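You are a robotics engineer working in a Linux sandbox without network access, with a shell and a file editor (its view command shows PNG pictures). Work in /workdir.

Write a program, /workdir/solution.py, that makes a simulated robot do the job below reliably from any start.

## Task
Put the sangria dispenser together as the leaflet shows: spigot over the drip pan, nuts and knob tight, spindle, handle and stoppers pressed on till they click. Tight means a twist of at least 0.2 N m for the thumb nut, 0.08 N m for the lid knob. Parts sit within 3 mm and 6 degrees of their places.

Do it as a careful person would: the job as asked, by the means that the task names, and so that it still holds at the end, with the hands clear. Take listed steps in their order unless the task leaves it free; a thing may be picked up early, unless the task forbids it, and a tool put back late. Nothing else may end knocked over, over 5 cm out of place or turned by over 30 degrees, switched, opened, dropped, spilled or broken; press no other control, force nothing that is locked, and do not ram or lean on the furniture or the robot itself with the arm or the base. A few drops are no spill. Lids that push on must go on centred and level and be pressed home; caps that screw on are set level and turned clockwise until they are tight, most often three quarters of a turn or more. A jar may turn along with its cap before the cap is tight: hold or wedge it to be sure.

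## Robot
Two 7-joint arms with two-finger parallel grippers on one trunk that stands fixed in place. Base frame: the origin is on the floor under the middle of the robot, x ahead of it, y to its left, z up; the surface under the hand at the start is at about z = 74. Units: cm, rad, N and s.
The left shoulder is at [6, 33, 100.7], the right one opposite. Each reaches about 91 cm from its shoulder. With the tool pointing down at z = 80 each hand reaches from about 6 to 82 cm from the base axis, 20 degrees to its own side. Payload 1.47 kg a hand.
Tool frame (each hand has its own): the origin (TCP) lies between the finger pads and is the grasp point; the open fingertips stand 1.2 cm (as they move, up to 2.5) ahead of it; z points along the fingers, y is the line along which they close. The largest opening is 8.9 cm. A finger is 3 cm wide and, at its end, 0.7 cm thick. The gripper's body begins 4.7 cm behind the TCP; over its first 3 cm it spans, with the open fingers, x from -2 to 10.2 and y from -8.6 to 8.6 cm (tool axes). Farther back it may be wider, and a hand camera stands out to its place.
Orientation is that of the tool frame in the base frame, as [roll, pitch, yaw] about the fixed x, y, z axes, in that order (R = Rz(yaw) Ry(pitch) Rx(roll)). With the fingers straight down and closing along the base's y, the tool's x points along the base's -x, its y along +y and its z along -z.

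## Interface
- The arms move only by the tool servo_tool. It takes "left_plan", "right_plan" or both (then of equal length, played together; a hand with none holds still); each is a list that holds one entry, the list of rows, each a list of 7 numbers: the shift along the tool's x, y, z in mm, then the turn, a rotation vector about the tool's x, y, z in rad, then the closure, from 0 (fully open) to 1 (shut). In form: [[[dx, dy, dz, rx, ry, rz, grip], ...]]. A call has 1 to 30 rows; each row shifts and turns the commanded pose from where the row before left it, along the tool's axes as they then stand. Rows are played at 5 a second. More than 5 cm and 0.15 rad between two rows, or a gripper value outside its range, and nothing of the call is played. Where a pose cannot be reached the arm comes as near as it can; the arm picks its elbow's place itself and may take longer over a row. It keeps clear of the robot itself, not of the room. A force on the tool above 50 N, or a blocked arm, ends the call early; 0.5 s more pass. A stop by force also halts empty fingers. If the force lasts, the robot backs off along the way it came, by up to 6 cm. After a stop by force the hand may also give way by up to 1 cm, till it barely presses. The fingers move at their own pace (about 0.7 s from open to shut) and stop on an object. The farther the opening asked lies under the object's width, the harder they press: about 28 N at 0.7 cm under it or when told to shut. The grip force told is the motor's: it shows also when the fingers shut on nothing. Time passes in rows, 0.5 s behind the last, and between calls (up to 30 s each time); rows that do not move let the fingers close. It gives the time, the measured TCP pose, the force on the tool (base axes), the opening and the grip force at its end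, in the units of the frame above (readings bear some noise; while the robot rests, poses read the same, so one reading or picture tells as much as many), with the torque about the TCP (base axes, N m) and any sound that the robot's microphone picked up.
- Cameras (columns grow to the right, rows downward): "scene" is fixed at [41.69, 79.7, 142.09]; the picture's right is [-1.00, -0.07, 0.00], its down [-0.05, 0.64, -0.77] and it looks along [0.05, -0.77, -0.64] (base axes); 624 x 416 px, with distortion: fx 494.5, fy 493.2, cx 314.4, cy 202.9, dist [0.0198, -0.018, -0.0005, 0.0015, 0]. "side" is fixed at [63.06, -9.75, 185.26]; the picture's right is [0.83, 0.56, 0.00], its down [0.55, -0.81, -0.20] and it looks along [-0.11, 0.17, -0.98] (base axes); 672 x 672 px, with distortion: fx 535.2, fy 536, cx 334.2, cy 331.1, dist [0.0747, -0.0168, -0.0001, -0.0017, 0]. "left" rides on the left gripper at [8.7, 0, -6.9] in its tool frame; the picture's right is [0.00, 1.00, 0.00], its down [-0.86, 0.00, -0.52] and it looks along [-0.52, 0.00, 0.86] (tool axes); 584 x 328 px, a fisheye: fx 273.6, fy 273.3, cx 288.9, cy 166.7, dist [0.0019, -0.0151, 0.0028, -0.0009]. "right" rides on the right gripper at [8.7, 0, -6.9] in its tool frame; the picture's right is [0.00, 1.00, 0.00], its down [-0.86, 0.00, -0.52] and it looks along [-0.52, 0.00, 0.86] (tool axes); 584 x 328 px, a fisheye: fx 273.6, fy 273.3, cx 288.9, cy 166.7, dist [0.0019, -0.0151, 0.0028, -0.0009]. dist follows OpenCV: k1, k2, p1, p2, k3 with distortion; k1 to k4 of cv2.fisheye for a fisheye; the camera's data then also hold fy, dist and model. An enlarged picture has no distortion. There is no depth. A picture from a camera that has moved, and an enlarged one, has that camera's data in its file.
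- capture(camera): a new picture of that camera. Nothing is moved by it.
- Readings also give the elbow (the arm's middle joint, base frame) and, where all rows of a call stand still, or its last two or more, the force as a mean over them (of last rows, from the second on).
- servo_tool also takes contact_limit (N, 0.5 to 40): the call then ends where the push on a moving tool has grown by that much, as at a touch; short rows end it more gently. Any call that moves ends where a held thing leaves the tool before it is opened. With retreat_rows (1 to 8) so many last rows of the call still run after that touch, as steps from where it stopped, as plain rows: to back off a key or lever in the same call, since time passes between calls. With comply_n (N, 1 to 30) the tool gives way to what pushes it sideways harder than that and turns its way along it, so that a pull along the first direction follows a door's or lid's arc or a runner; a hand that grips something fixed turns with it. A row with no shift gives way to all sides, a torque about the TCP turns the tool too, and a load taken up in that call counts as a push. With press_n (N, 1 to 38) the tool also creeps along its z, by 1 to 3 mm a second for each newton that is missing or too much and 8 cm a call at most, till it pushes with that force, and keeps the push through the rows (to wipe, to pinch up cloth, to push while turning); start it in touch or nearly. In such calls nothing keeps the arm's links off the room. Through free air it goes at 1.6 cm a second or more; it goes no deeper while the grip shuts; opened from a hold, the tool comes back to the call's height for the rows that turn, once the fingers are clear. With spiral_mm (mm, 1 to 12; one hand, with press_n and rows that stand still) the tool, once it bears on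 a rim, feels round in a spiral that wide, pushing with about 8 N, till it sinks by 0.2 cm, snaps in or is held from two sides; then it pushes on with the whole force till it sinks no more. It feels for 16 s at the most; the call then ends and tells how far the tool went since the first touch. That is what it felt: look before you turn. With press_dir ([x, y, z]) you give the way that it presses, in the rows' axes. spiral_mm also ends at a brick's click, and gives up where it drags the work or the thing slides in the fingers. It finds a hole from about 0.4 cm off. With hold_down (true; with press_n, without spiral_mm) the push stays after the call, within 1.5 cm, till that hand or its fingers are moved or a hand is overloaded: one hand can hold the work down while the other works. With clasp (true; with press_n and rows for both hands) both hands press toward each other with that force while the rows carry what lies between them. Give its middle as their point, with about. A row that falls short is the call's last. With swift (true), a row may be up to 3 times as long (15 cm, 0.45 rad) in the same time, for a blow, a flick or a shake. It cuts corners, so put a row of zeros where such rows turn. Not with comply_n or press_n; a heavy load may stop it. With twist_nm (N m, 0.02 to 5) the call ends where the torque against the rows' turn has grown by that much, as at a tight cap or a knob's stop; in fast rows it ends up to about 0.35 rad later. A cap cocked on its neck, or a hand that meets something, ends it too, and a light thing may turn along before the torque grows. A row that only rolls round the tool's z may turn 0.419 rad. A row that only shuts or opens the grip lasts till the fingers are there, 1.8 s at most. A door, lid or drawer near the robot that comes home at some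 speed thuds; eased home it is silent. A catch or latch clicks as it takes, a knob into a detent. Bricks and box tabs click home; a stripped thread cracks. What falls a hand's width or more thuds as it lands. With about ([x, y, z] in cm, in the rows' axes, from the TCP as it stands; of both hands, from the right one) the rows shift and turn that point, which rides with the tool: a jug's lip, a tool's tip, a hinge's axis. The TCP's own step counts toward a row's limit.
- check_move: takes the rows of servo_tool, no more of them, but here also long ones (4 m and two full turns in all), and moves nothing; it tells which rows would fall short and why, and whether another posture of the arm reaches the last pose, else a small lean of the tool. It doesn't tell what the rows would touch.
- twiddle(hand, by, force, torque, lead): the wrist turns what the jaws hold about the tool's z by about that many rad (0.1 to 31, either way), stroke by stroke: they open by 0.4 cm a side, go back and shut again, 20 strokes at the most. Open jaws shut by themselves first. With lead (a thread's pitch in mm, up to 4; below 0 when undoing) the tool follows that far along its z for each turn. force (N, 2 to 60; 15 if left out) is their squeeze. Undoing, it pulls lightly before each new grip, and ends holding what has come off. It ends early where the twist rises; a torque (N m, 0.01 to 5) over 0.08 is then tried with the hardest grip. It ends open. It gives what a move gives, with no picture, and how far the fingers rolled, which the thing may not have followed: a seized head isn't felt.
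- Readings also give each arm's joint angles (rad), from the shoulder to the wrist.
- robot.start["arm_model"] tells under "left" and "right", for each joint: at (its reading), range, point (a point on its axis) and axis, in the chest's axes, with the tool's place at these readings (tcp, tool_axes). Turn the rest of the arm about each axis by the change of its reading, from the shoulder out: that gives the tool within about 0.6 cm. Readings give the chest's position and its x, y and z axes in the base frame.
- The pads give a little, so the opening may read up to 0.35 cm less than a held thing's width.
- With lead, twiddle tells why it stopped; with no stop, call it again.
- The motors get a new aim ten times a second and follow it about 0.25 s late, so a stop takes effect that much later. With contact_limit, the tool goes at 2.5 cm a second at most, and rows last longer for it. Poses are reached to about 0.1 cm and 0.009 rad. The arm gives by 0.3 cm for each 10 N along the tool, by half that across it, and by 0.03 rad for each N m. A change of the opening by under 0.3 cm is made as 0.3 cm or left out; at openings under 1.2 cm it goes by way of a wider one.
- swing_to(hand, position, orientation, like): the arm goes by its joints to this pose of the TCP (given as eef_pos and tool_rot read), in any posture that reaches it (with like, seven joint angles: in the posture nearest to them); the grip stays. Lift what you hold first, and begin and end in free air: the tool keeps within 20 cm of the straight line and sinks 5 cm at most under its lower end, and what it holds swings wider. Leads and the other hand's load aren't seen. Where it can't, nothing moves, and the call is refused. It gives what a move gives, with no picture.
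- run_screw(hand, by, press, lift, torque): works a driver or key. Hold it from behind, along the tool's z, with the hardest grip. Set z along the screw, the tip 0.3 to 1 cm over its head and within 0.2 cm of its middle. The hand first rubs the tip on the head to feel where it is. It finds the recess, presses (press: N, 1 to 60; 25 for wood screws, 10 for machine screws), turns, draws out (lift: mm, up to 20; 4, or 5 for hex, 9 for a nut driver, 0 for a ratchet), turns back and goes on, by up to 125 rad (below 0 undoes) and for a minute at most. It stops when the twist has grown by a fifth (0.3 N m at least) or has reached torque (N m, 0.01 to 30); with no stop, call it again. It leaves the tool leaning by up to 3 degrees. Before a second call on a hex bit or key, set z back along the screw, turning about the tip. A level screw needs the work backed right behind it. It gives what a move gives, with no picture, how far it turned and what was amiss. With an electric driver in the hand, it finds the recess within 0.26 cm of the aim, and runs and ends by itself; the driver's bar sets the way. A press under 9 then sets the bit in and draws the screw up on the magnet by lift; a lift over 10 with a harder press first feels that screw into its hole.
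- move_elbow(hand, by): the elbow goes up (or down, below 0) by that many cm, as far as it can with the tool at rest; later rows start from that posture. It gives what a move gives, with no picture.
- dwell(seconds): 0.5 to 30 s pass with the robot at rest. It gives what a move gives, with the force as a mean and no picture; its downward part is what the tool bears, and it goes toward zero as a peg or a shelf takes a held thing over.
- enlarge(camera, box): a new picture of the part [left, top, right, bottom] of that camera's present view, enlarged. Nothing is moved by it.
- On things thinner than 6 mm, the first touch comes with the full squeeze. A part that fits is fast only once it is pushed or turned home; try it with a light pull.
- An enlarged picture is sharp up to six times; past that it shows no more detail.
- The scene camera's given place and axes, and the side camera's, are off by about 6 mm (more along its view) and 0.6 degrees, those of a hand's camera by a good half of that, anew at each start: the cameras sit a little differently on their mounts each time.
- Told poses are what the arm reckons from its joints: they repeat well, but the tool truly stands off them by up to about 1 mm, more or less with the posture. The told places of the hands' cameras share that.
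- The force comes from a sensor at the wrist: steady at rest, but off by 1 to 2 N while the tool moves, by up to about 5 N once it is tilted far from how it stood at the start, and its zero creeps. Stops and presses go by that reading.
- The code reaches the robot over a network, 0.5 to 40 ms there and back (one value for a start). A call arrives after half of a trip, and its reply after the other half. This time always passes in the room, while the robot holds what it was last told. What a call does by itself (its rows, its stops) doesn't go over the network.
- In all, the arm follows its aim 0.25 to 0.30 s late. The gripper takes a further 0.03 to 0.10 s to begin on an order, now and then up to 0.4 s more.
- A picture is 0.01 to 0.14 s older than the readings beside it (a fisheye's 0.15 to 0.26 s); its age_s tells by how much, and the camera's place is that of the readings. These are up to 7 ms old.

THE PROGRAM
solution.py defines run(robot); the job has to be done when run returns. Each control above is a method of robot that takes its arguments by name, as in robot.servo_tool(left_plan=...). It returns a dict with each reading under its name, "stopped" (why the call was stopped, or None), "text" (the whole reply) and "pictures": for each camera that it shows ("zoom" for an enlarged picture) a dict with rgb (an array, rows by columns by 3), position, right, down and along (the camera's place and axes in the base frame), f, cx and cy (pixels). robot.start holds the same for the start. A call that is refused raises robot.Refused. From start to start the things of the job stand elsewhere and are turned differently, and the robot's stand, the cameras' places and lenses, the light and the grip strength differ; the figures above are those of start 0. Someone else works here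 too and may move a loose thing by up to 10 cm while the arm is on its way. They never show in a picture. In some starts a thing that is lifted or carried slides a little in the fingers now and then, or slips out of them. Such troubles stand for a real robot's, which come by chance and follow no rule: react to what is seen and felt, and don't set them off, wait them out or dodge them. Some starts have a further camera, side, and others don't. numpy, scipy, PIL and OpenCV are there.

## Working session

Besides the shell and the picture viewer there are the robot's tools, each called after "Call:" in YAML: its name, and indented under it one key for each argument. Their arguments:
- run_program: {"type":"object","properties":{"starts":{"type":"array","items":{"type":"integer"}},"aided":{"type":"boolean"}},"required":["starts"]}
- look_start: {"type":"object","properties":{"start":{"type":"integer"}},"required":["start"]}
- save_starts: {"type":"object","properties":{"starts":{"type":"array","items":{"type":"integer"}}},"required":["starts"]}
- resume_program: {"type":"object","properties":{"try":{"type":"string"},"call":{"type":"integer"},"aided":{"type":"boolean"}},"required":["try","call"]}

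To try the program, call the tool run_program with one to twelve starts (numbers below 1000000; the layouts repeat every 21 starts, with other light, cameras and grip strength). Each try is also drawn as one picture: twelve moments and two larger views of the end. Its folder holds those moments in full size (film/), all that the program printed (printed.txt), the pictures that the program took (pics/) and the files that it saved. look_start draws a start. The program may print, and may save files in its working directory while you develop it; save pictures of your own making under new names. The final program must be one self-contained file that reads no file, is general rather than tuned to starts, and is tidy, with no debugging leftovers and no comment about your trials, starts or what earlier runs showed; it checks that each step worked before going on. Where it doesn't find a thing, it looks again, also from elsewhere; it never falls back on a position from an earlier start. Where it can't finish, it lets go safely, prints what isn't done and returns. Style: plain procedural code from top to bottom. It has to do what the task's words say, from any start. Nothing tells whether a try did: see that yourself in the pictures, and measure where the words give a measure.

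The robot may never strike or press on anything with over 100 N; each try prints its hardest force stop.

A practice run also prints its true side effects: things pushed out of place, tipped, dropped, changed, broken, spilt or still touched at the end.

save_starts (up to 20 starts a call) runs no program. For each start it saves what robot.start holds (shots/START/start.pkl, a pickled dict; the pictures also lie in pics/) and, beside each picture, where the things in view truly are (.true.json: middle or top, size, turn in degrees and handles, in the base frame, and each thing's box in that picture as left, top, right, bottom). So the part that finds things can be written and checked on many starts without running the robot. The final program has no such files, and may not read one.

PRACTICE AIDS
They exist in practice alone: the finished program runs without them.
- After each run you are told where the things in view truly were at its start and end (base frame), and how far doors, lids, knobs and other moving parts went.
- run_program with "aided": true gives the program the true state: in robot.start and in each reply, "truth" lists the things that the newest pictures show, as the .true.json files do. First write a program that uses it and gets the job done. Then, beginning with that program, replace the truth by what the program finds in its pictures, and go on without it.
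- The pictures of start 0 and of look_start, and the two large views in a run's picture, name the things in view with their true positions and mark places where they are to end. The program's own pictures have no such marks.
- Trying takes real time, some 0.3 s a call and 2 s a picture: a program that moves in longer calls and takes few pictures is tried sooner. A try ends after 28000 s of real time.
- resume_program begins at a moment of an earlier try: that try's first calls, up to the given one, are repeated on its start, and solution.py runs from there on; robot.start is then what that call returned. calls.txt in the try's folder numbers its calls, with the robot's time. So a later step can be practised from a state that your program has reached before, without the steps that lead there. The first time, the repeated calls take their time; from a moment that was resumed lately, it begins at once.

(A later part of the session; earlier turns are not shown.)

Call:
run_program:
  starts: [91,92,93,94,95,96,97,98,99,100,101,102]

```text
start 91: the program ran to its end; ended at 1779 s after 1152 calls; force stops 0; side effects: none; picture: runs/035_start91/film.png
truly, at the start (base frame, cm): dispenser base middle [57.8, 0.8, 81.1], turned -90.0 degrees; wooden leg middle [71.7, 37.6, 78.7], turned 48.0 degrees; wooden leg middle [39.4, 34.7, 78.7], turned -126.0 degrees; wooden leg middle [45.4, 37.7, 78.7], turned -60.0 degrees; wooden leg middle [53.4, 35.9, 78.7], turned -167.0 degrees; wooden shelf middle [48.5, 21.8, 74.7], turned -90.0 degrees; drip pan middle [40.6, -16.2, 74.8], turned 54.0 degrees; drip grate middle [50.4, -20.5, 74.8], turned -97.0 degrees; dispenser jar middle [68.0, 24.7, 82.0], turned 91.0 degrees; ice tube middle [62.9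, -32.9, 80.1], turned 173.0 degrees; fruit basket middle [64.7, -26.4, 80.1], turned 172.0 degrees; wooden lid middle [85.3, -18.4, 75.5], turned 121.0 degrees; thumb nut middle [40.3, 3.0, 74.7], turned -19.0 degrees; thumb nut middle [62.7, -19.1, 74.7], turned -124.0 degrees; thumb nut middle [54.8, -30.1, 74.7], turned 159.0 degrees; thumb nut middle [40.4, -7.0, 74.7], turned -58.0 degrees
truly, at the end (base frame, cm): dispenser base middle [55.3, 0.5, 81.1], turned -90.0 degrees; wooden leg middle [65.7, -6.2, 80.5], turned 78.0 degrees; wooden leg middle [52.4, -6.1, 80.5], turned -171.0 degrees; wooden leg middle [52.6, 7.1, 80.5], turned -86.0 degrees; wooden leg middle [65.8, 7.0, 80.5], turned 165.0 degrees; wooden shelf middle [59.2, 0.6, 86.0], turned -90.0 degrees; drip pan middle [47.2, 0.6, 76.1], turned -90.0 degrees; drip grate middle [47.2, 0.6, 76.5], turned 90.0 degrees; dispenser jar middle [56.3, 0.4, 93.9], turned -90.0 degrees; ice tube middle [59.1, 3.3, 93.3], turned -156.0 degrees; fruit basket middle [59.2, -2.3, 93.3], turned -97.0 degrees; wooden lid middle [59.2, 0.5, 102.6], turned 96.0 degrees; thumb nut middle [65.7, 7.1, 87.4], turned -54.0 degrees; thumb nut middle [52.5, -6.1, 87.4], turned 95.0 degrees; thumb nut middle [52.5, 7.1, 87.4], turned -118.0 degrees; thumb nut middle [65.7, -6.1, 87.4], turned -23.0 degrees
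The dispenser is assembled.

start 92: the program ran to its end; ended at 1496 s after 972 calls; force stops 0; side effects: none; picture: runs/035_start92/film.png
truly, at the start (base frame, cm): dispenser base middle [54.6, -3.1, 81.1], turned -92.0 degrees; wooden leg middle [33.6, 30.1, 78.7], turned -91.0 degrees; wooden leg middle [53.5, 33.1, 78.7], turned -49.0 degrees; wooden leg middle [35.0, -1.5, 78.7], turned 12.0 degrees; wooden leg middle [72.8, 28.9, 78.7], turned -16.0 degrees; wooden shelf middle [44.9, 16.7, 74.7], turned -85.0 degrees; drip pan middle [37.7, -20.7, 74.8], turned 24.0 degrees; drip grate middle [51.6, -24.3, 74.8], turned -83.0 degrees; dispenser jar middle [66.9, 16.5, 82.0], turned -82.0 degrees; ice tube middle [66.6, -30.7, 80.1], turned 165.0 degrees; fruit basket middle [63.2, -19.8, 80.1], turned -120.0 degrees; wooden lid middle [82.8, -20.4, 75.5], turned 136.0 degrees; thumb nut middle [41.8, -33.9, 74.7], turned 144.0 degrees; thumb nut middle [30.9, -43.2, 74.7], turned 149.0 degrees; thumb nut middle [65.0, -42.5, 74.7], turned -114.0 degrees; thumb nut middle [35.5, -30.8, 74.7], turned 9.0 degrees
truly, at the end (base frame, cm): dispenser base middle [54.6, -3.2, 81.1], turned -92.0 degrees; wooden leg middle [51.9, 3.5, 80.5], turned -109.0 degrees; wooden leg middle [65.0, 3.1, 80.5], turned -82.0 degrees; wooden leg middle [64.8, -10.0, 80.5], turned -5.0 degrees; wooden leg middle [51.6, -9.7, 80.5], turned 178.0 degrees; wooden shelf middle [58.3, -3.3, 86.0], turned -91.0 degrees; drip pan middle [46.4, -2.9, 76.1], turned -92.0 degrees; drip grate middle [46.4, -2.8, 76.5], turned -92.0 degrees; dispenser jar middle [55.5, -3.3, 93.9], turned -92.0 degrees; ice tube middle [58.5, -0.5, 93.3], turned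 -107.0 degrees; fruit basket middle [58.3, -6.1, 93.3], turned -47.0 degrees; wooden lid middle [58.4, -3.4, 102.6], turned 54.0 degrees; thumb nut middle [51.9, 3.5, 87.4], turned 165.0 degrees; thumb nut middle [51.5, -9.7, 87.4], turned -176.0 degrees; thumb nut middle [64.7, -10.1, 87.4], turned -78.0 degrees; thumb nut middle [65.1, 3.1, 87.4], turned 13.0 degrees
The dispenser is assembled.

start 93: the program ran to its end; ended at 1482 s after 985 calls; force stops 0; side effects: none; picture: runs/035_start93/film.png
truly, at the start (base frame, cm): dispenser base middle [52.5, 4.6, 81.1], turned -88.0 degrees; wooden leg middle [35.7, 43.2, 78.7], turned -34.0 degrees; wooden leg middle [36.7, 38.0, 78.7], turned -76.0 degrees; wooden leg middle [31.9, 38.3, 78.7], turned 73.0 degrees; wooden leg middle [63.9, 37.5, 78.7], turned -126.0 degrees; wooden shelf middle [44.7, 26.0, 74.7], turned -90.0 degrees; drip pan middle [34.2, -13.2, 74.8], turned -86.0 degrees; drip grate middle [50.8, -12.2, 74.8], turned 51.0 degrees; dispenser jar middle [64.5, 24.4, 82.0], turned -88.0 degrees; ice tube middle [75.2, -23.4, 80.1], turned -93.0 degrees; fruit basket middle [74.6, -30.9, 80.1], turned 51.0 degrees; wooden lid middle [80.2, -10.6, 75.5], turned 21.0 degrees; thumb nut middle [35.2, 13.5, 74.7], turned 3.0 degrees; thumb nut middle [45.0, -21.4, 74.7], turned 91.0 degrees; thumb nut middle [42.6, -12.5, 74.7], turned 143.0 degrees; thumb nut middle [42.8, -27.8, 74.7], turned -94.0 degrees
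truly, at the end (base frame, cm): dispenser base middle [52.5, 4.6, 81.1], turned -89.0 degrees; wooden leg middle [62.7, 11.5, 80.5], turned -153.0 degrees; wooden leg middle [49.8, -2.1, 80.5], turned -120.0 degrees; wooden leg middle [49.5, 11.2, 80.5], turned 27.0 degrees; wooden leg middle [63.1, -1.7, 80.5], turned 145.0 degrees; wooden shelf middle [56.3, 4.6, 86.0], turned -88.0 degrees; drip pan middle [44.5, 4.5, 76.1], turned 91.0 degrees; drip grate middle [44.4, 4.5, 76.5], turned -89.0 degrees; dispenser jar middle [53.5, 4.7, 93.9], turned -89.0 degrees; ice tube middle [56.4, 7.5, 93.3], turned -48.0 degrees; fruit basket middle [56.5, 1.9, 93.3], turned 142.0 degrees; wooden lid middle [56.4, 4.7, 102.6], turned 151.0 degrees; thumb nut middle [63.0, -1.7, 87.4], turned -20.0 degrees; thumb nut middle [62.7, 11.5, 87.4], turned 114.0 degrees; thumb nut middle [49.9, -2.1, 87.4], turned 115.0 degrees; thumb nut middle [49.5, 11.1, 87.4], turned -85.0 degrees
The dispenser is assembled.

start 94: the program ran to its end; ended at 1560 s after 982 calls; force stops 0; side effects: none; picture: runs/035_start94/film.png
truly, at the start (base frame, cm): dispenser base middle [35.3, -6.2, 81.1], turned -79.0 degrees; wooden leg middle [55.7, 26.2, 78.7], turned -163.0 degrees; wooden leg middle [57.6, 31.7, 78.7], turned 21.0 degrees; wooden leg middle [62.4, 30.4, 78.7], turned 171.0 degrees; wooden leg middle [65.2, 25.2, 78.7], turned 78.0 degrees; wooden shelf middle [32.6, 16.7, 74.7], turned -91.0 degrees; drip pan middle [25.0, -24.4, 74.8], turned -133.0 degrees; drip grate middle [45.7, -28.8, 74.8], turned -139.0 degrees; dispenser jar middle [56.5, 13.3, 82.0], turned -82.0 degrees; ice tube middle [37.5, -39.2, 80.1], turned 171.0 degrees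; fruit basket middle [54.5, -38.7, 80.1], turned -90.0 degrees; wooden lid middle [63.8, -19.1, 75.5], turned 69.0 degrees; thumb nut middle [34.8, -28.3, 74.7], turned 68.0 degrees; thumb nut middle [24.3, -38.1, 74.7], turned -123.0 degrees; thumb nut middle [34.2, -21.7, 74.7], turned -43.0 degrees; thumb nut middle [27.8, -33.1, 74.7], turned -86.0 degrees
truly, at the end (base frame, cm): dispenser base middle [35.2, -6.4, 81.1], turned -79.0 degrees; wooden leg middle [33.6, -13.5, 80.5], turned 72.0 degrees; wooden leg middle [44.2, 1.9, 80.5], turned -57.0 degrees; wooden leg middle [46.5, -11.0, 80.5], turned 150.0 degrees; wooden leg middle [31.2, -0.5, 80.5], turned -76.0 degrees; wooden shelf middle [38.8, -5.8, 86.0], turned -169.0 degrees; drip pan middle [27.2, -7.9, 76.1], turned 101.0 degrees; drip grate middle [27.1, -7.9, 76.5], turned 100.0 degrees; dispenser jar middle [36.1, -6.4, 93.9], turned -78.0 degrees; ice tube middle [38.3, -3.1, 93.3], turned -72.0 degrees; fruit basket middle [39.6, -8.5, 93.3], turned 12.0 degrees; wooden lid middle [38.9, -5.9, 102.6], turned 94.0 degrees; thumb nut middle [46.5, -11.0, 87.4], turned 115.0 degrees; thumb nut middle [33.6, -13.5, 87.4], turned 16.0 degrees; thumb nut middle [44.1, 1.9, 87.4], turned 34.0 degrees; thumb nut middle [31.1, -0.5, 87.4], turned 95.0 degrees
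The dispenser is assembled.

start 95: the program ran to its end; ended at 1582 s after 1007 calls; force stops 0; side effects: none; picture: runs/035_start95/film.png
truly, at the start (base frame, cm): dispenser base middle [52.1, -12.8, 81.1], turned -85.0 degrees; wooden leg middle [51.4, 22.9, 78.7], turned 141.0 degrees; wooden leg middle [67.1, 18.9, 78.7], turned 27.0 degrees; wooden leg middle [34.6, -8.5, 78.7], turned 1.0 degrees; wooden leg middle [63.2, 24.0, 78.7], turned 142.0 degrees; wooden shelf middle [43.5, 6.8, 74.7], turned -90.0 degrees; drip pan middle [37.8, -32.0, 74.8], turned -81.0 degrees; drip grate middle [48.8, -26.8, 74.8], turned -3.0 degrees; dispenser jar middle [63.4, 5.6, 82.0], turned -99.0 degrees; ice tube middle [73.5, -25.3, 80.1], turned -83.0 degrees; fruit basket middle [59.1, -52.5, 80.1], turned 54.0 degrees; wooden lid middle [82.5, -37.2, 75.5], turned 73.0 degrees; thumb nut middle [54.5, -38.4, 74.7], turned 165.0 degrees; thumb nut middle [47.7, -40.6, 74.7], turned -88.0 degrees; thumb nut middle [35.7, -16.9, 74.7], turned 129.0 degrees; thumb nut middle [34.5, -41.2, 74.7], turned -146.0 degrees
truly, at the end (base frame, cm): dispenser base middle [52.1, -12.9, 81.1], turned -86.0 degrees; wooden leg middle [61.9, -5.4, 80.5], turned 130.0 degrees; wooden leg middle [48.7, -6.5, 80.5], turned -59.0 degrees; wooden leg middle [63.0, -18.7, 80.5], turned -26.0 degrees; wooden leg middle [49.7, -19.7, 80.5], turned 116.0 degrees; wooden shelf middle [55.9, -12.5, 86.0], turned -86.0 degrees; drip pan middle [44.1, -13.4, 76.1], turned 94.0 degrees; drip grate middle [44.0, -13.4, 76.5], turned 94.0 degrees; dispenser jar middle [53.2, -12.6, 93.9], turned -88.0 degrees; ice tube middle [56.0, -9.6, 93.3], turned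 10.0 degrees; fruit basket middle [56.2, -15.2, 93.3], turned 161.0 degrees; wooden lid middle [55.9, -12.5, 102.6], turned 173.0 degrees; thumb nut middle [63.0, -18.6, 87.4], turned 163.0 degrees; thumb nut middle [61.9, -5.5, 87.4], turned -75.0 degrees; thumb nut middle [49.8, -19.7, 87.4], turned 85.0 degrees; thumb nut middle [48.8, -6.5, 87.4], turned -179.0 degrees
The dispenser is assembled.

start 96: the program ran to its end; ended at 1482 s after 929 calls; force stops 0; side effects: none; picture: runs/035_start96/film.png
truly, at the start (base frame, cm): dispenser base middle [52.4, 6.3, 81.1], turned -91.0 degrees; wooden leg middle [33.5, 12.6, 78.7], turned 24.0 degrees; wooden leg middle [51.5, 39.6, 78.7], turned -72.0 degrees; wooden leg middle [38.2, 39.4, 78.7], turned 96.0 degrees; wooden leg middle [44.9, 40.7, 78.7], turned 77.0 degrees; wooden shelf middle [43.5, 26.8, 74.7], turned -90.0 degrees; drip pan middle [36.7, -11.8, 74.8], turned -96.0 degrees; drip grate middle [48.4, -14.9, 74.8], turned -60.0 degrees; dispenser jar middle [64.3, 23.3, 82.0], turned -87.0 degrees; ice tube middle [69.5, -0.6, 80.1], turned 95.0 degrees; fruit basket middle [70.5, -11.4, 80.1], turned -72.0 degrees; wooden lid middle [85.6, -5.3, 75.5], turned 0.0 degrees; thumb nut middle [32.3, -21.0, 74.7], turned -14.0 degrees; thumb nut middle [35.2, 5.1, 74.7], turned -124.0 degrees; thumb nut middle [39.9, -23.0, 74.7], turned -95.0 degrees; thumb nut middle [59.0, -16.8, 74.7], turned -5.0 degrees
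truly, at the end (base frame, cm): dispenser base middle [52.4, 6.3, 81.1], turned -91.0 degrees; wooden leg middle [62.8, -0.4, 80.5], turned -6.0 degrees; wooden leg middle [62.9, 12.7, 80.5], turned -165.0 degrees; wooden leg middle [49.4, -0.3, 80.5], turned 51.0 degrees; wooden leg middle [49.7, 12.9, 80.5], turned 30.0 degrees; wooden shelf middle [56.2, 6.3, 86.0], turned -91.0 degrees; drip pan middle [44.4, 6.3, 76.1], turned 89.0 degrees; drip grate middle [44.3, 6.3, 76.5], turned 89.0 degrees; dispenser jar middle [53.5, 6.4, 93.9], turned -90.0 degrees; ice tube middle [56.3, 9.2, 93.3], turned -11.0 degrees; fruit basket middle [56.3, 3.6, 93.3], turned 4.0 degrees; wooden lid middle [56.2, 6.4, 102.6], turned -57.0 degrees; thumb nut middle [62.7, -0.5, 87.4], turned 22.0 degrees; thumb nut middle [49.5, -0.3, 87.4], turned -149.0 degrees; thumb nut middle [62.9, 12.7, 87.4], turned -70.0 degrees; thumb nut middle [49.7, 12.9, 87.4], turned 30.0 degrees
The dispenser is assembled.

start 97: the program ran to its end; ended at 1780 s after 1176 calls; force stops 0; side effects: none; picture: runs/035_start97/film.png
truly, at the start (base frame, cm): dispenser base middle [64.3, -3.3, 81.1], turned -96.0 degrees; wooden leg middle [57.0, 32.6, 78.7], turned 93.0 degrees; wooden leg middle [43.2, 10.5, 78.7], turned 155.0 degrees; wooden leg middle [43.0, 31.1, 78.7], turned -104.0 degrees; wooden leg middle [76.2, 34.7, 78.7], turned 46.0 degrees; wooden shelf middle [55.3, 20.9, 74.7], turned -91.0 degrees; drip pan middle [45.1, -9.4, 74.8], turned 89.0 degrees; drip grate middle [58.9, -20.2, 74.8], turned -99.0 degrees; dispenser jar middle [75.7, 19.9, 82.0], turned 149.0 degrees; ice tube middle [67.4, -23.4, 80.1], turned -164.0 degrees; fruit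 basket middle [87.0, -19.9, 80.1], turned 113.0 degrees; wooden lid middle [86.1, -34.9, 75.5], turned -5.0 degrees; thumb nut middle [49.8, -32.5, 74.7], turned -103.0 degrees; thumb nut middle [56.6, -37.2, 74.7], turned -34.0 degrees; thumb nut middle [78.9, -18.4, 74.7], turned 10.0 degrees; thumb nut middle [65.9, -39.2, 74.7], turned 5.0 degrees
truly, at the end (base frame, cm): dispenser base middle [54.1, -2.8, 81.1], turned -95.0 degrees; wooden leg middle [65.0, 2.9, 80.5], turned 72.0 degrees; wooden leg middle [63.8, -10.4, 80.5], turned 134.0 degrees; wooden leg middle [51.8, 3.9, 80.5], turned -141.0 degrees; wooden leg middle [50.7, -9.2, 80.5], turned -2.0 degrees; wooden shelf middle [57.8, -3.1, 86.0], turned -94.0 degrees; drip pan middle [46.1, -2.1, 76.1], turned 85.0 degrees; drip grate middle [46.1, -2.0, 76.5], turned 85.0 degrees; dispenser jar middle [55.0, -3.0, 93.9], turned -94.0 degrees; ice tube middle [58.1, -0.3, 93.3], turned -92.0 degrees; fruit basket middle [57.7, -5.9, 93.3], turned -102.0 degrees; wooden lid middle [57.9, -3.1, 102.6], turned -24.0 degrees; thumb nut middle [64.9, 2.8, 87.4], turned -132.0 degrees; thumb nut middle [51.8, 4.0, 87.4], turned 28.0 degrees; thumb nut middle [50.6, -9.2, 87.4], turned -29.0 degrees; thumb nut middle [63.8, -10.3, 87.4], turned -37.0 degrees
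The dispenser is assembled.

start 98: the program ran to its end; ended at 1618 s after 1025 calls; force stops 0; side effects: none; picture: runs/035_start98/film.png
truly, at the start (base frame, cm): dispenser base middle [55.7, -7.6, 81.1], turned -92.0 degrees; wooden leg middle [63.5, 19.8, 78.7], turned -113.0 degrees; wooden leg middle [62.1, 28.2, 78.7], turned -163.0 degrees; wooden leg middle [47.6, 29.2, 78.7], turned 93.0 degrees; wooden leg middle [73.2, 20.0, 78.7], turned 22.0 degrees; wooden shelf middle [49.3, 14.0, 74.7], turned -94.0 degrees; drip pan middle [41.4, -26.0, 74.8], turned 177.0 degrees; drip grate middle [53.4, -30.9, 74.8], turned 95.0 degrees; dispenser jar middle [70.1, 10.3, 82.0], turned -90.0 degrees; ice tube middle [73.8, -33.2, 80.1], turned 92.0 degrees; fruit basket middle [62.5, -46.1, 80.1], turned 148.0 degrees; wooden lid middle [87.2, -25.8, 75.5], turned 157.0 degrees; thumb nut middle [46.4, -42.2, 74.7], turned -3.0 degrees; thumb nut middle [62.5, -22.4, 74.7], turned -167.0 degrees; thumb nut middle [68.1, -21.8, 74.7], turned 29.0 degrees; thumb nut middle [73.6, -21.6, 74.7], turned -112.0 degrees
truly, at the end (base frame, cm): dispenser base middle [53.4, -7.4, 81.1], turned -92.0 degrees; wooden leg middle [50.7, -0.7, 80.5], turned 127.0 degrees; wooden leg middle [63.9, -1.1, 80.5], turned 166.0 degrees; wooden leg middle [63.5, -14.3, 80.5], turned 46.0 degrees; wooden leg middle [50.4, -13.9, 80.5], turned 82.0 degrees; wooden shelf middle [57.2, -7.5, 86.0], turned 179.0 degrees; drip pan middle [45.3, -7.2, 76.1], turned 88.0 degrees; drip grate middle [45.3, -7.2, 76.5], turned 88.0 degrees; dispenser jar middle [54.4, -7.5, 93.9], turned -90.0 degrees; ice tube middle [57.3, -4.7, 93.3], turned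 -178.0 degrees; fruit basket middle [57.3, -10.2, 93.3], turned -110.0 degrees; wooden lid middle [57.2, -7.5, 102.6], turned 105.0 degrees; thumb nut middle [63.9, -1.1, 87.4], turned 5.0 degrees; thumb nut middle [50.4, -13.9, 87.4], turned -117.0 degrees; thumb nut middle [50.7, -0.7, 87.4], turned 64.0 degrees; thumb nut middle [63.6, -14.3, 87.4], turned -136.0 degrees
The dispenser is assembled.

start 99: the program ran to its end; ended at 1637 s after 1091 calls; force stops 0; side effects: none; picture: runs/035_start99/film.png
truly, at the start (base frame, cm): dispenser base middle [54.8, -16.9, 81.1], turned -84.0 degrees; wooden leg middle [48.4, 24.7, 78.7], turned -154.0 degrees; wooden leg middle [57.2, 21.0, 78.7], turned -63.0 degrees; wooden leg middle [63.8, 18.8, 78.7], turned 38.0 degrees; wooden leg middle [41.5, 21.8, 78.7], turned -49.0 degrees; wooden shelf middle [46.0, 4.3, 74.7], turned -85.0 degrees; drip pan middle [35.8, -37.5, 74.8], turned 138.0 degrees; drip grate middle [47.9, -34.9, 74.8], turned -9.0 degrees; dispenser jar middle [66.5, 4.1, 82.0], turned -87.0 degrees; ice tube middle [72.7, -14.2, 80.1], turned 151.0 degrees; fruit basket middle [68.4, -47.2, 80.1], turned -83.0 degrees; wooden lid middle [78.8, -29.2, 75.5], turned -157.0 degrees; thumb nut middle [62.5, -44.4, 74.7], turned 32.0 degrees; thumb nut middle [38.6, -49.8, 74.7], turned -160.0 degrees; thumb nut middle [34.2, -27.2, 74.7], turned 169.0 degrees; thumb nut middle [60.9, -35.6, 74.7], turned 64.0 degrees
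truly, at the end (base frame, cm): dispenser base middle [45.4, -16.3, 81.1], turned -83.0 degrees; wooden leg middle [41.8, -10.1, 80.5], turned 168.0 degrees; wooden leg middle [43.3, -23.3, 80.5], turned -103.0 degrees; wooden leg middle [54.9, -8.5, 80.5], turned 14.0 degrees; wooden leg middle [56.5, -21.7, 80.5], turned -102.0 degrees; wooden shelf middle [49.1, -15.9, 86.0], turned -83.0 degrees; drip pan middle [37.3, -17.4, 76.1], turned -83.0 degrees; drip grate middle [37.2, -17.4, 76.5], turned 97.0 degrees; dispenser jar middle [46.4, -16.2, 93.9], turned -82.0 degrees; ice tube middle [48.9, -13.1, 93.3], turned -126.0 degrees; fruit basket middle [49.7, -18.5, 93.3], turned 31.0 degrees; wooden lid middle [49.3, -15.9, 102.6], turned 91.0 degrees; thumb nut middle [41.8, -10.1, 87.4], turned 105.0 degrees; thumb nut middle [43.3, -23.2, 87.4], turned -131.0 degrees; thumb nut middle [56.4, -21.7, 87.4], turned 152.0 degrees; thumb nut middle [54.9, -8.6, 87.4], turned 64.0 degrees
The dispenser is assembled.

start 100: the program ran to its end; ended at 1665 s after 1056 calls; force stops 0; side effects: none; picture: runs/035_start100/film.png
truly, at the start (base frame, cm): dispenser base middle [59.8, -4.5, 81.1], turned -82.0 degrees; wooden leg middle [41.4, 1.2, 78.7], turned 94.0 degrees; wooden leg middle [41.1, 32.1, 78.7], turned 72.0 degrees; wooden leg middle [61.3, 31.6, 78.7], turned 117.0 degrees; wooden leg middle [72.7, 27.2, 78.7], turned -163.0 degrees; wooden shelf middle [49.3, 16.7, 74.7], turned -94.0 degrees; drip pan middle [44.7, -24.7, 74.8], turned -178.0 degrees; drip grate middle [55.3, -23.9, 74.8], turned -79.0 degrees; dispenser jar middle [71.6, 16.0, 82.0], turned -93.0 degrees; ice tube middle [89.4, -29.1,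 80.1], turned -124.0 degrees; fruit basket middle [78.1, -28.6, 80.1], turned 16.0 degrees; wooden lid middle [88.1, -16.5, 75.5], turned 94.0 degrees; thumb nut middle [37.9, -33.7, 74.7], turned 87.0 degrees; thumb nut middle [64.1, -26.3, 74.7], turned 93.0 degrees; thumb nut middle [70.3, -23.1, 74.7], turned -178.0 degrees; thumb nut middle [47.6, -40.0, 74.7], turned -42.0 degrees
truly, at the end (base frame, cm): dispenser base middle [55.2, -4.3, 81.1], turned -82.0 degrees; wooden leg middle [66.4, -9.5, 80.5], turned 57.0 degrees; wooden leg middle [53.3, -11.3, 80.5], turned 35.0 degrees; wooden leg middle [64.5, 3.6, 80.5], turned 96.0 degrees; wooden leg middle [51.5, 1.9, 80.5], turned 100.0 degrees; wooden shelf middle [59.0, -3.9, 86.0], turned -172.0 degrees; drip pan middle [47.2, -5.5, 76.1], turned 98.0 degrees; drip grate middle [47.1, -5.5, 76.5], turned -83.0 degrees; dispenser jar middle [56.2, -4.3, 93.9], turned -82.0 degrees; ice tube middle [58.7, -1.2, 93.3], turned -99.0 degrees; fruit basket middle [59.5, -6.6, 93.3], turned 114.0 degrees; wooden lid middle [59.1, -4.0, 102.6], turned 17.0 degrees; thumb nut middle [51.5, 1.8, 87.4], turned 102.0 degrees; thumb nut middle [66.3, -9.5, 87.4], turned 63.0 degrees; thumb nut middle [53.3, -11.3, 87.4], turned 167.0 degrees; thumb nut middle [64.6, 3.6, 87.4], turned 23.0 degrees
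The dispenser is assembled.

start 101: the program ran to its end; ended at 1557 s after 1012 calls; force stops 0; side effects: none; picture: runs/035_start101/film.png
truly, at the start (base frame, cm): dispenser base middle [54.1, 1.2, 81.1], turned 91.0 degrees; wooden leg middle [36.9, 12.0, 78.7], turned -155.0 degrees; wooden leg middle [69.7, 37.3, 78.7], turned 126.0 degrees; wooden leg middle [70.9, 30.7, 78.7], turned -79.0 degrees; wooden leg middle [70.2, 5.6, 78.7], turned -5.0 degrees; wooden shelf middle [48.2, 26.5, 74.7], turned -100.0 degrees; drip pan middle [42.7, -14.4, 74.8], turned -89.0 degrees; drip grate middle [81.4, -38.2, 74.8], turned -119.0 degrees; dispenser jar middle [71.5, 21.0, 82.0], turned -89.0 degrees; ice tube middle [73.8, -28.5, 80.1], turned 68.0 degrees; fruit basket middle [64.3, -34.6, 80.1], turned -125.0 degrees; wooden lid middle [76.5, -16.1, 75.5], turned -93.0 degrees; thumb nut middle [57.1, -15.3, 74.7], turned 139.0 degrees; thumb nut middle [47.2, -31.1, 74.7], turned -59.0 degrees; thumb nut middle [51.5, -12.7, 74.7], turned -78.0 degrees; thumb nut middle [46.7, -36.8, 74.7], turned -131.0 degrees
truly, at the end (base frame, cm): dispenser base middle [54.1, 1.1, 81.1], turned 91.0 degrees; wooden leg middle [57.1, -5.4, 80.5], turned 147.0 degrees; wooden leg middle [56.8, 7.7, 80.5], turned 130.0 degrees; wooden leg middle [43.6, 7.6, 80.5], turned -35.0 degrees; wooden leg middle [43.9, -5.6, 80.5], turned -21.0 degrees; wooden shelf middle [50.3, 1.0, 86.0], turned -88.0 degrees; drip pan middle [62.1, 1.1, 76.1], turned 91.0 degrees; drip grate middle [62.2, 1.2, 76.5], turned 91.0 degrees; dispenser jar middle [53.3, 1.0, 93.9], turned 91.0 degrees; ice tube middle [50.5, -1.7, 93.3], turned 159.0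 degrees; fruit basket middle [50.4, 3.7, 93.3], turned -34.0 degrees; wooden lid middle [50.4, 1.0, 102.6], turned -68.0 degrees; thumb nut middle [57.0, -5.5, 87.4], turned -168.0 degrees; thumb nut middle [43.8, -5.6, 87.4], turned -90.0 degrees; thumb nut middle [43.6, 7.6, 87.4], turned -10.0 degrees; thumb nut middle [56.8, 7.7, 87.4], turned -166.0 degrees
The dispenser is assembled.

start 102: the program ran to its end; ended at 1735 s after 1140 calls; force stops 0; side effects: none; picture: runs/035_start102/film.png
truly, at the start (base frame, cm): dispenser base middle [59.9, -3.9, 81.1], turned -93.0 degrees; wooden leg middle [51.0, 35.3, 78.7], turned -134.0 degrees; wooden leg middle [37.7, 34.3, 78.7], turned -172.0 degrees; wooden leg middle [65.0, 33.5, 78.7], turned 27.0 degrees; wooden leg middle [77.4, 7.6, 78.7], turned 70.0 degrees; wooden shelf middle [48.3, 20.8, 74.7], turned -103.0 degrees; drip pan middle [41.5, -22.6, 74.8], turned -71.0 degrees; drip grate middle [53.8, -17.6, 74.8], turned 178.0 degrees; dispenser jar middle [70.1, 18.6, 82.0], turned -99.0 degrees; ice tube middle [76.1, -24.8, 80.1], turned -159.0 degrees; fruit basket middle [72.7, -33.5, 80.1], turned -158.0 degrees; wooden lid middle [87.5, -19.3, 75.5], turned 96.0 degrees; thumb nut middle [58.9, -30.9, 74.7], turned 128.0 degrees; thumb nut middle [51.9, -33.2, 74.7], turned -6.0 degrees; thumb nut middle [40.1, -11.8, 74.7], turned 0.0 degrees; thumb nut middle [54.3, -39.9, 74.7], turned 49.0 degrees
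truly, at the end (base frame, cm): dispenser base middle [53.5, -3.6, 81.1], turned -93.0 degrees; wooden leg middle [51.0, 3.1, 80.5], turned -166.0 degrees; wooden leg middle [63.5, -10.6, 80.5], turned 156.0 degrees; wooden leg middle [64.1, 2.5, 80.5], turned -6.0 degrees; wooden leg middle [50.4, -10.0, 80.5], turned 113.0 degrees; wooden shelf middle [57.2, -3.8, 86.0], turned 178.0 degrees; drip pan middle [38.3, -25.4, 74.8], turned -77.0 degrees; drip grate middle [45.0, -3.1, 76.1], turned -92.0 degrees; dispenser jar middle [54.4, -3.7, 93.9], turned -91.0 degrees; ice tube middle [57.3, -0.8, 93.3], turned -85.0 degrees; fruit basket middle [57.3, -6.5, 93.3], turned -68.0 degrees; wooden lid middle [57.3, -3.8, 102.6], turned 23.0 degrees; thumb nut middle [50.3, -10.1, 87.4], turned 131.0 degrees; thumb nut middle [50.9, 3.1, 87.4], turned 74.0 degrees; thumb nut middle [64.1, 2.5, 87.4], turned -84.0 degrees; thumb nut middle [63.5, -10.7, 87.4], turned 67.0 degrees
The dispenser is assembled.
```

```bash
cd /workdir
grep TROUBLE runs/035_start*/log.txt | cut -c1-120; grep -c "leant\|blocked" runs/035_start*/trace.txt; grep -h " room " runs/035_start*/log.txt | awk '{print $3}' | sort -n | head -8 | tr '\n' ' '; awk '/STEP 10/{f=1} /STEP 12/{f=0} f' runs/035_start102/log.txt | cut -c1-190
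```

```text
runs/035_start100/log.txt:579/366 TROUBLE the fingers missed the nut
runs/035_start102/log.txt:226/128 TROUBLE the grate slipped out of the fingers
runs/035_start102/log.txt:596/384 TROUBLE the fingers missed the nut
runs/035_start91/log.txt:1030/650 TROUBLE the fingers missed the pan
runs/035_start91/log.txt:1122/710 TROUBLE the pan is not seen in its place
runs/035_start97/log.txt:1118/721 TROUBLE the pan is not seen in its place
runs/035_start98/log.txt:344/202 TROUBLE the leg slipped out of the fingers
runs/035_start98/log.txt:720/437 TROUBLE the nut slipped out of the fingers
runs/035_start99/log.txt:1430/938 TROUBLE the knob does not get tight
runs/035_start99/log.txt:1435/944 TROUBLE the lid is not where it was
runs/035_start100/trace.txt:0
runs/035_start101/trace.txt:0
runs/035_start102/trace.txt:0
runs/035_start91/trace.txt:0
runs/035_start92/trace.txt:0
runs/035_start93/trace.txt:0
runs/035_start94/trace.txt:0
runs/035_start95/trace.txt:0
runs/035_start96/trace.txt:0
runs/035_start97/trace.txt:0
runs/035_start98/trace.txt:0
runs/035_start99/trace.txt:0
0.730 0.796 1.546 2.402 3.000 3.000 3.000 3.000 984/631 STEP 10 grate cpu 98 00:53:41
984/631 JOB grate -> pan right cost 1.177 tilt 0.000 lean 0.000 [ 41.188 -38.71   74.   ] [ 41.38  -22.426  74.4  ]
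989/637 match pan [ 41.304 -22.442  74.   ] [-0. -0.  1.] 0.650 0.610 283
989/637 match pan [ 41.304 -22.442  74.   ] [-0. -0.  1.] 0.520 0.610 285
989/637 confirm pan True [ 41.304 -22.442  74.   ] [-0. -0.  1.]
995/641 refit grate 0.740 True [-0.112  0.091 -0.   ] [ 0.  0. -0.]
1001/644 take grate right False 4.8 4.800 [-0.006  0.    -0.008]
1008/649 refit grate 0.810 True [ 0.012  0.054 -0.112] [ 0. -0.  0.]
1008/649 refit grate 0.850 False [-0.01   0.035 -0.026] [0.006 0.002 0.007]
1008/649 slid [ 0.027  0.013 -0.065] sight [-0.231  0.635 -0.737]
1008/650 refit pan 0.710 True [-0.021  0.011 -0.   ] [0.    0.    0.002]
1008/650 room 3.000
1016/656 sink grate [0.036 0.01  0.185] [0.8 0.  0.2]
1023/664 refit pan 0.680 True [ 0.1   -0.157 -0.   ] [ 0.    -0.    -0.001]
1023/664 refit grate 0.920 True [-0.085  0.07   0.031] [-0.011  0.001 -0.004]
1023/664 check grate 0.920 0.031 0.010
1023/664 STEP 11 pan cpu 100 00:54:51
1023/664 JOB pan -> base right cost 1.884 tilt 0.000 lean 0.000 [ 41.394 -22.594  74.   ] [45.288 -3.338 75.3  ]
1027/668 refit pan 0.730 True [-0.096  0.152 -0.   ] [ 0.    -0.    -0.004]
1027/668 refit grate 0.860 True [-0.006 -0.002 -0.   ] [-0.    -0.    -0.001]
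1038/671 take pan right False 3.92 3.850 [ 0.061  0.033 -0.066]
1048/677 refit pan 0.440 True [ 0.134  0.173 -0.311] [ 0. -0. -0.]
1048/677 refit pan 0.540 True [ 0.058 -0.064  0.056] [-0.054  0.015  0.004]
1048/677 slid [ 0.109  0.308 -0.278] sight [ 0.767 -0.255 -0.589]
1048/678 refit base 0.570 True [-0.068  0.083 -0.   ] [ 0.     0.    -0.004]
1048/678 room 3.000
1054/680 tuck True [-0.041  0.012 -0.402] [ 0.9  0.1 -0.4]
1057/682 wall True 0.519 [ 0.5 -0.8 -1.2]
1062/684 wall True 0.688 [ 2.1  0.2 -0.4]
1071/693 refit base 0.640 True [ 0.036 -0.084  0.   ] [-0.    -0.     0.003]
1071/693 refit pan 0.650 True [-0.017  0.162 -0.452] [ 0.004  0.014 -0.001]
1071/693 check pan 0.650 -0.452 0.014
1076/699 refit pan 0.590 True [-0.023 -0.163  0.   ] [-0.     0.    -0.002]
1076/699 refit grate 0.910 True [-0.292  0.309 -0.528] [-0.002 -0.068  0.004]
1076/699 check grate 0.910 -0.528 0.068
```

```bash
cd /workdir && sed -n 665,700p runs/035_start102/trace.txt | cut -c1-190; cat tmp/v2.py; export OMP_NUM_THREADS=1 OPENBLAS_NUM_THREADS=1; python tmp/v2.py 400 035:102:668 035:102:676 035:102:677 035:102:678 035:102:690 035:102:693
```

```text
665 1024.5 servo r 1  e[45.78, -26.88, 102.21] t[-3.14, 0.101, -0.783] w[0.6, 0.1, -0.3] t[-0.01, 0.08, 0.02] w4.72 | 
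666 1026.4 swing r 0  e[42.44, -25.69, 85.49] t[3.142, 0.0, 0.337] w[0.5, 0.1, -0.3] t[-0.02, 0.08, 0.01] w4.72 | 
667 1027.4 dwell 
668 1027.4 enlar r 0 {'box': [145, 45, 343, 243]} e[42.47, -25.7, 85.5] t[-3.141, 0.0, 0.335] w[0.5, 0.2, -0.3] t[-0.02, 0.08, 0.01] w4.72 | 
669 1030.8 servo r 7 {'contact_limit': 4} e[42.35, -25.56, 79.0] t[-3.14, 0.002, 0.326] w[0.6, 0.1, -0.4] t[-0.01, 0.08, 0.02] w4.72 | 
670 1032.4 servo r 5 {'contact_limit': 4} e[42.42, -25.58, 77.62] t[-3.14, 0.0, 0.326] w[0.5, 0.3, -0.3] t[-0.03, 0.07, 0.03] w4.72 | 
671 1037.9 servo r 1  e[42.42, -25.57, 77.62] t[-3.138, 0.0, 0.326] w[0.8, 0.1, 0.0] t[0.07, 0.1, 0.01] w3.92 | 
672 1040.1 servo r 4 {'contact_limit': 12} e[42.34, -25.5, 81.6] t[3.141, 0.0, 0.326] w[0.6, 0.0, -1.3] t[-0.03, 0.06, 0.01] w3.92 | 
673 1043.0 swing r 0  e[36.48, -26.77, 84.62] t[3.141, 0.0, 0.326] w[0.6, 0.0, -1.1] t[-0.01, 0.08, 0.02] w3.64 | 
674 1046.0 swing r 0  e[40.62, -3.88, 85.18] t[3.14, 0.197, 3.107] w[0.5, -0.1, -1.0] t[0.03, 0.07, 0.01] w3.64 | 
675 1047.0 swing r 0  e[45.27, -0.01, 82.12] t[3.14, 0.197, 3.105] w[0.3, 0.0, -1.3] t[0.02, 0.03, 0.02] w3.64 | 
676 1048.0 dwell 
677 1048.0 enlar r 0 {'box': [82, 48, 362, 328]} e[45.28, -0.04, 82.17] t[3.14, 0.197, 3.105] w[0.7, 0.0, -1.0] t[0.01, 0.08, 0.01] w3.64 | 
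678 1048.0 enlar r 0 {'box': [82, 6, 382, 306]} e[45.28, -0.04, 82.17] t[3.14, 0.197, 3.105] w[0.7, 0.0, -1.0] t[0.01, 0.08, 0.01] w3.64 | 
679 1049.8 servo r 3  e[44.96, -0.51, 80.97] t[-3.131, 0.218, 3.095] w[0.7, -0.1, -1.0] t[0.03, 0.08, 0.01] w3.64 | 
680 1053.5 servo r 16 {'contact_limit': 3} e[44.96, -0.47, 79.33] t[-3.131, 0.218, 3.095] w[0.9, 0.1, -0.4] t[0.04, 0.08, 0.0] w3.64 | stopped in row 16 (right hand): the force on the tool c
681 1054.3 servo r 1  e[44.94, -0.51, 79.51] t[-3.131, 0.218, 3.095] w[0.6, 0.1, -1.2] t[0.0, 0.07, 0.0] w3.64 | 
682 1057.4 servo r 22 {'contact_limit': 3} e[44.93, 0.01, 79.5] t[-3.132, 0.218, 3.096] w[0.5, -0.8, -1.2] t[-0.03, 0.06, 0.02] w3.64 | stopped in row 13 (right hand): the force on the tool 
683 1058.2 servo r 1  e[44.93, -0.26, 79.48] t[3.091, 0.218, 3.082] w[0.9, 0.0, -1.0] t[0.01, 0.12, 0.02] w3.64 | 
684 1061.8 servo r 26 {'contact_limit': 3} e[44.24, -0.29, 79.49] t[3.093, 0.22, 3.086] w[2.1, 0.2, -0.4] t[-0.04, 0.05, 0.11] w3.64 | stopped in row 16 (right hand): the force on the tool c
685 1062.8 servo r 1  e[44.21, -0.28, 79.36] t[3.089, 0.211, 3.084] w[0.7, 0.1, -0.4] t[0.0, 0.09, 0.01] w4.24 | 
686 1064.0 servo r 3  e[42.45, -0.63, 87.16] t[3.088, 0.213, 3.084] w[0.3, 0.3, -0.2] t[-0.05, 0.04, 0.01] w4.24 | 
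687 1065.6 swing r 0  e[45.21, -12.04, 106.07] t[3.14, -0.447, 1.573] w[0.5, -0.1, -0.6] t[0.06, 0.06, 0.05] w4.24 | 
688 1066.4 swing r 0  e[45.23, -12.01, 103.04] t[-3.14, -0.447, 1.574] w[0.3, 0.0, -0.7] t[0.05, 0.03, 0.04] w4.24 | 
689 1067.4 dwell 
690 1067.4 enlar r 0 {'box': [221, 43, 357, 179]} e[45.23, -12.01, 103.08] t[-3.142, -0.445, 1.574] w[0.7, 0.2, -0.4] t[0.02, 0.08, 0.07] w4.24 | 
691 1069.6 swing r 0  e[42.73, 2.73, 103.7] t[-3.14, 0.098, 1.965] w[0.5, 0.3, -0.5] t[-0.05, 0.07, 0.01] w4.24 | 
692 1070.6 dwell 
693 1070.6 enlar r 0 {'box': [221, 44, 357, 180]} e[42.72, 2.75, 103.7] t[-3.14, 0.098, 1.965] w[0.4, 0.3, -0.4] t[-0.05, 0.06, 0.01] w4.24 | 
694 1072.8 swing r 0  e[45.19, -12.18, 102.81] t[3.136, -0.452, 1.576] w[-0.3, -0.2, -0.9] t[0.09, -0.04, -0.01] w4.24 | 
695 1073.8 dwell 
696 1073.8 enlar r 0 {'box': [222, 44, 356, 178]} e[45.29, -12.16, 102.81] t[-3.141, -0.45, 1.572] w[0.5, 0.3, -0.5] t[0.01, 0.05, 0.06] w4.24 | 
697 1075.2 swing r 0  e[42.83, 2.47, 103.49] t[3.14, 0.101, 1.967] w[0.5, 1.0, -0.7] t[-0.12, 0.08, 0.0] w4.24 | 
698 1076.2 dwell 
699 1076.2 enlar r 0 {'box': [222, 44, 356, 178]} e[42.82, 2.42, 103.48] t[3.14, 0.101, 1.967] w[0.6, 0.2, -0.5] t[-0.02, 0.08, 0.0] w4.24 | 
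700 1077.7 servo l 1  e[29.97, 48.06, 114.0] t[3.141, -0.103, 0.003] w[-0.2, -0.7, 0.4] t[0.1, -0.01, 0.01] w3.04 | 
exec(open('dev/mock.py').read())
# v2.py size run:call ...
S=int(sys.argv[1]);ims=[]
for a in sys.argv[2:]:
    r,n,c=a.split(':');sh=shots(f'runs/{r}_start{n}');ks=sorted(k for k in sh if k<=int(c.rstrip('-')));k=ks[-1-c.count('-')]
    im=cv2.imread(sh[k][0]);im=(255*(im/255.)**0.7).astype(np.uint8);im=cv2.resize(im,(S,S),interpolation=cv2.INTER_AREA)
    cv2.putText(im,f'{n}:{k}',(5,20),0,0.6,(0,255,255),2);ims.append(im)
sheet(ims,min(len(ims),1200//S))
```

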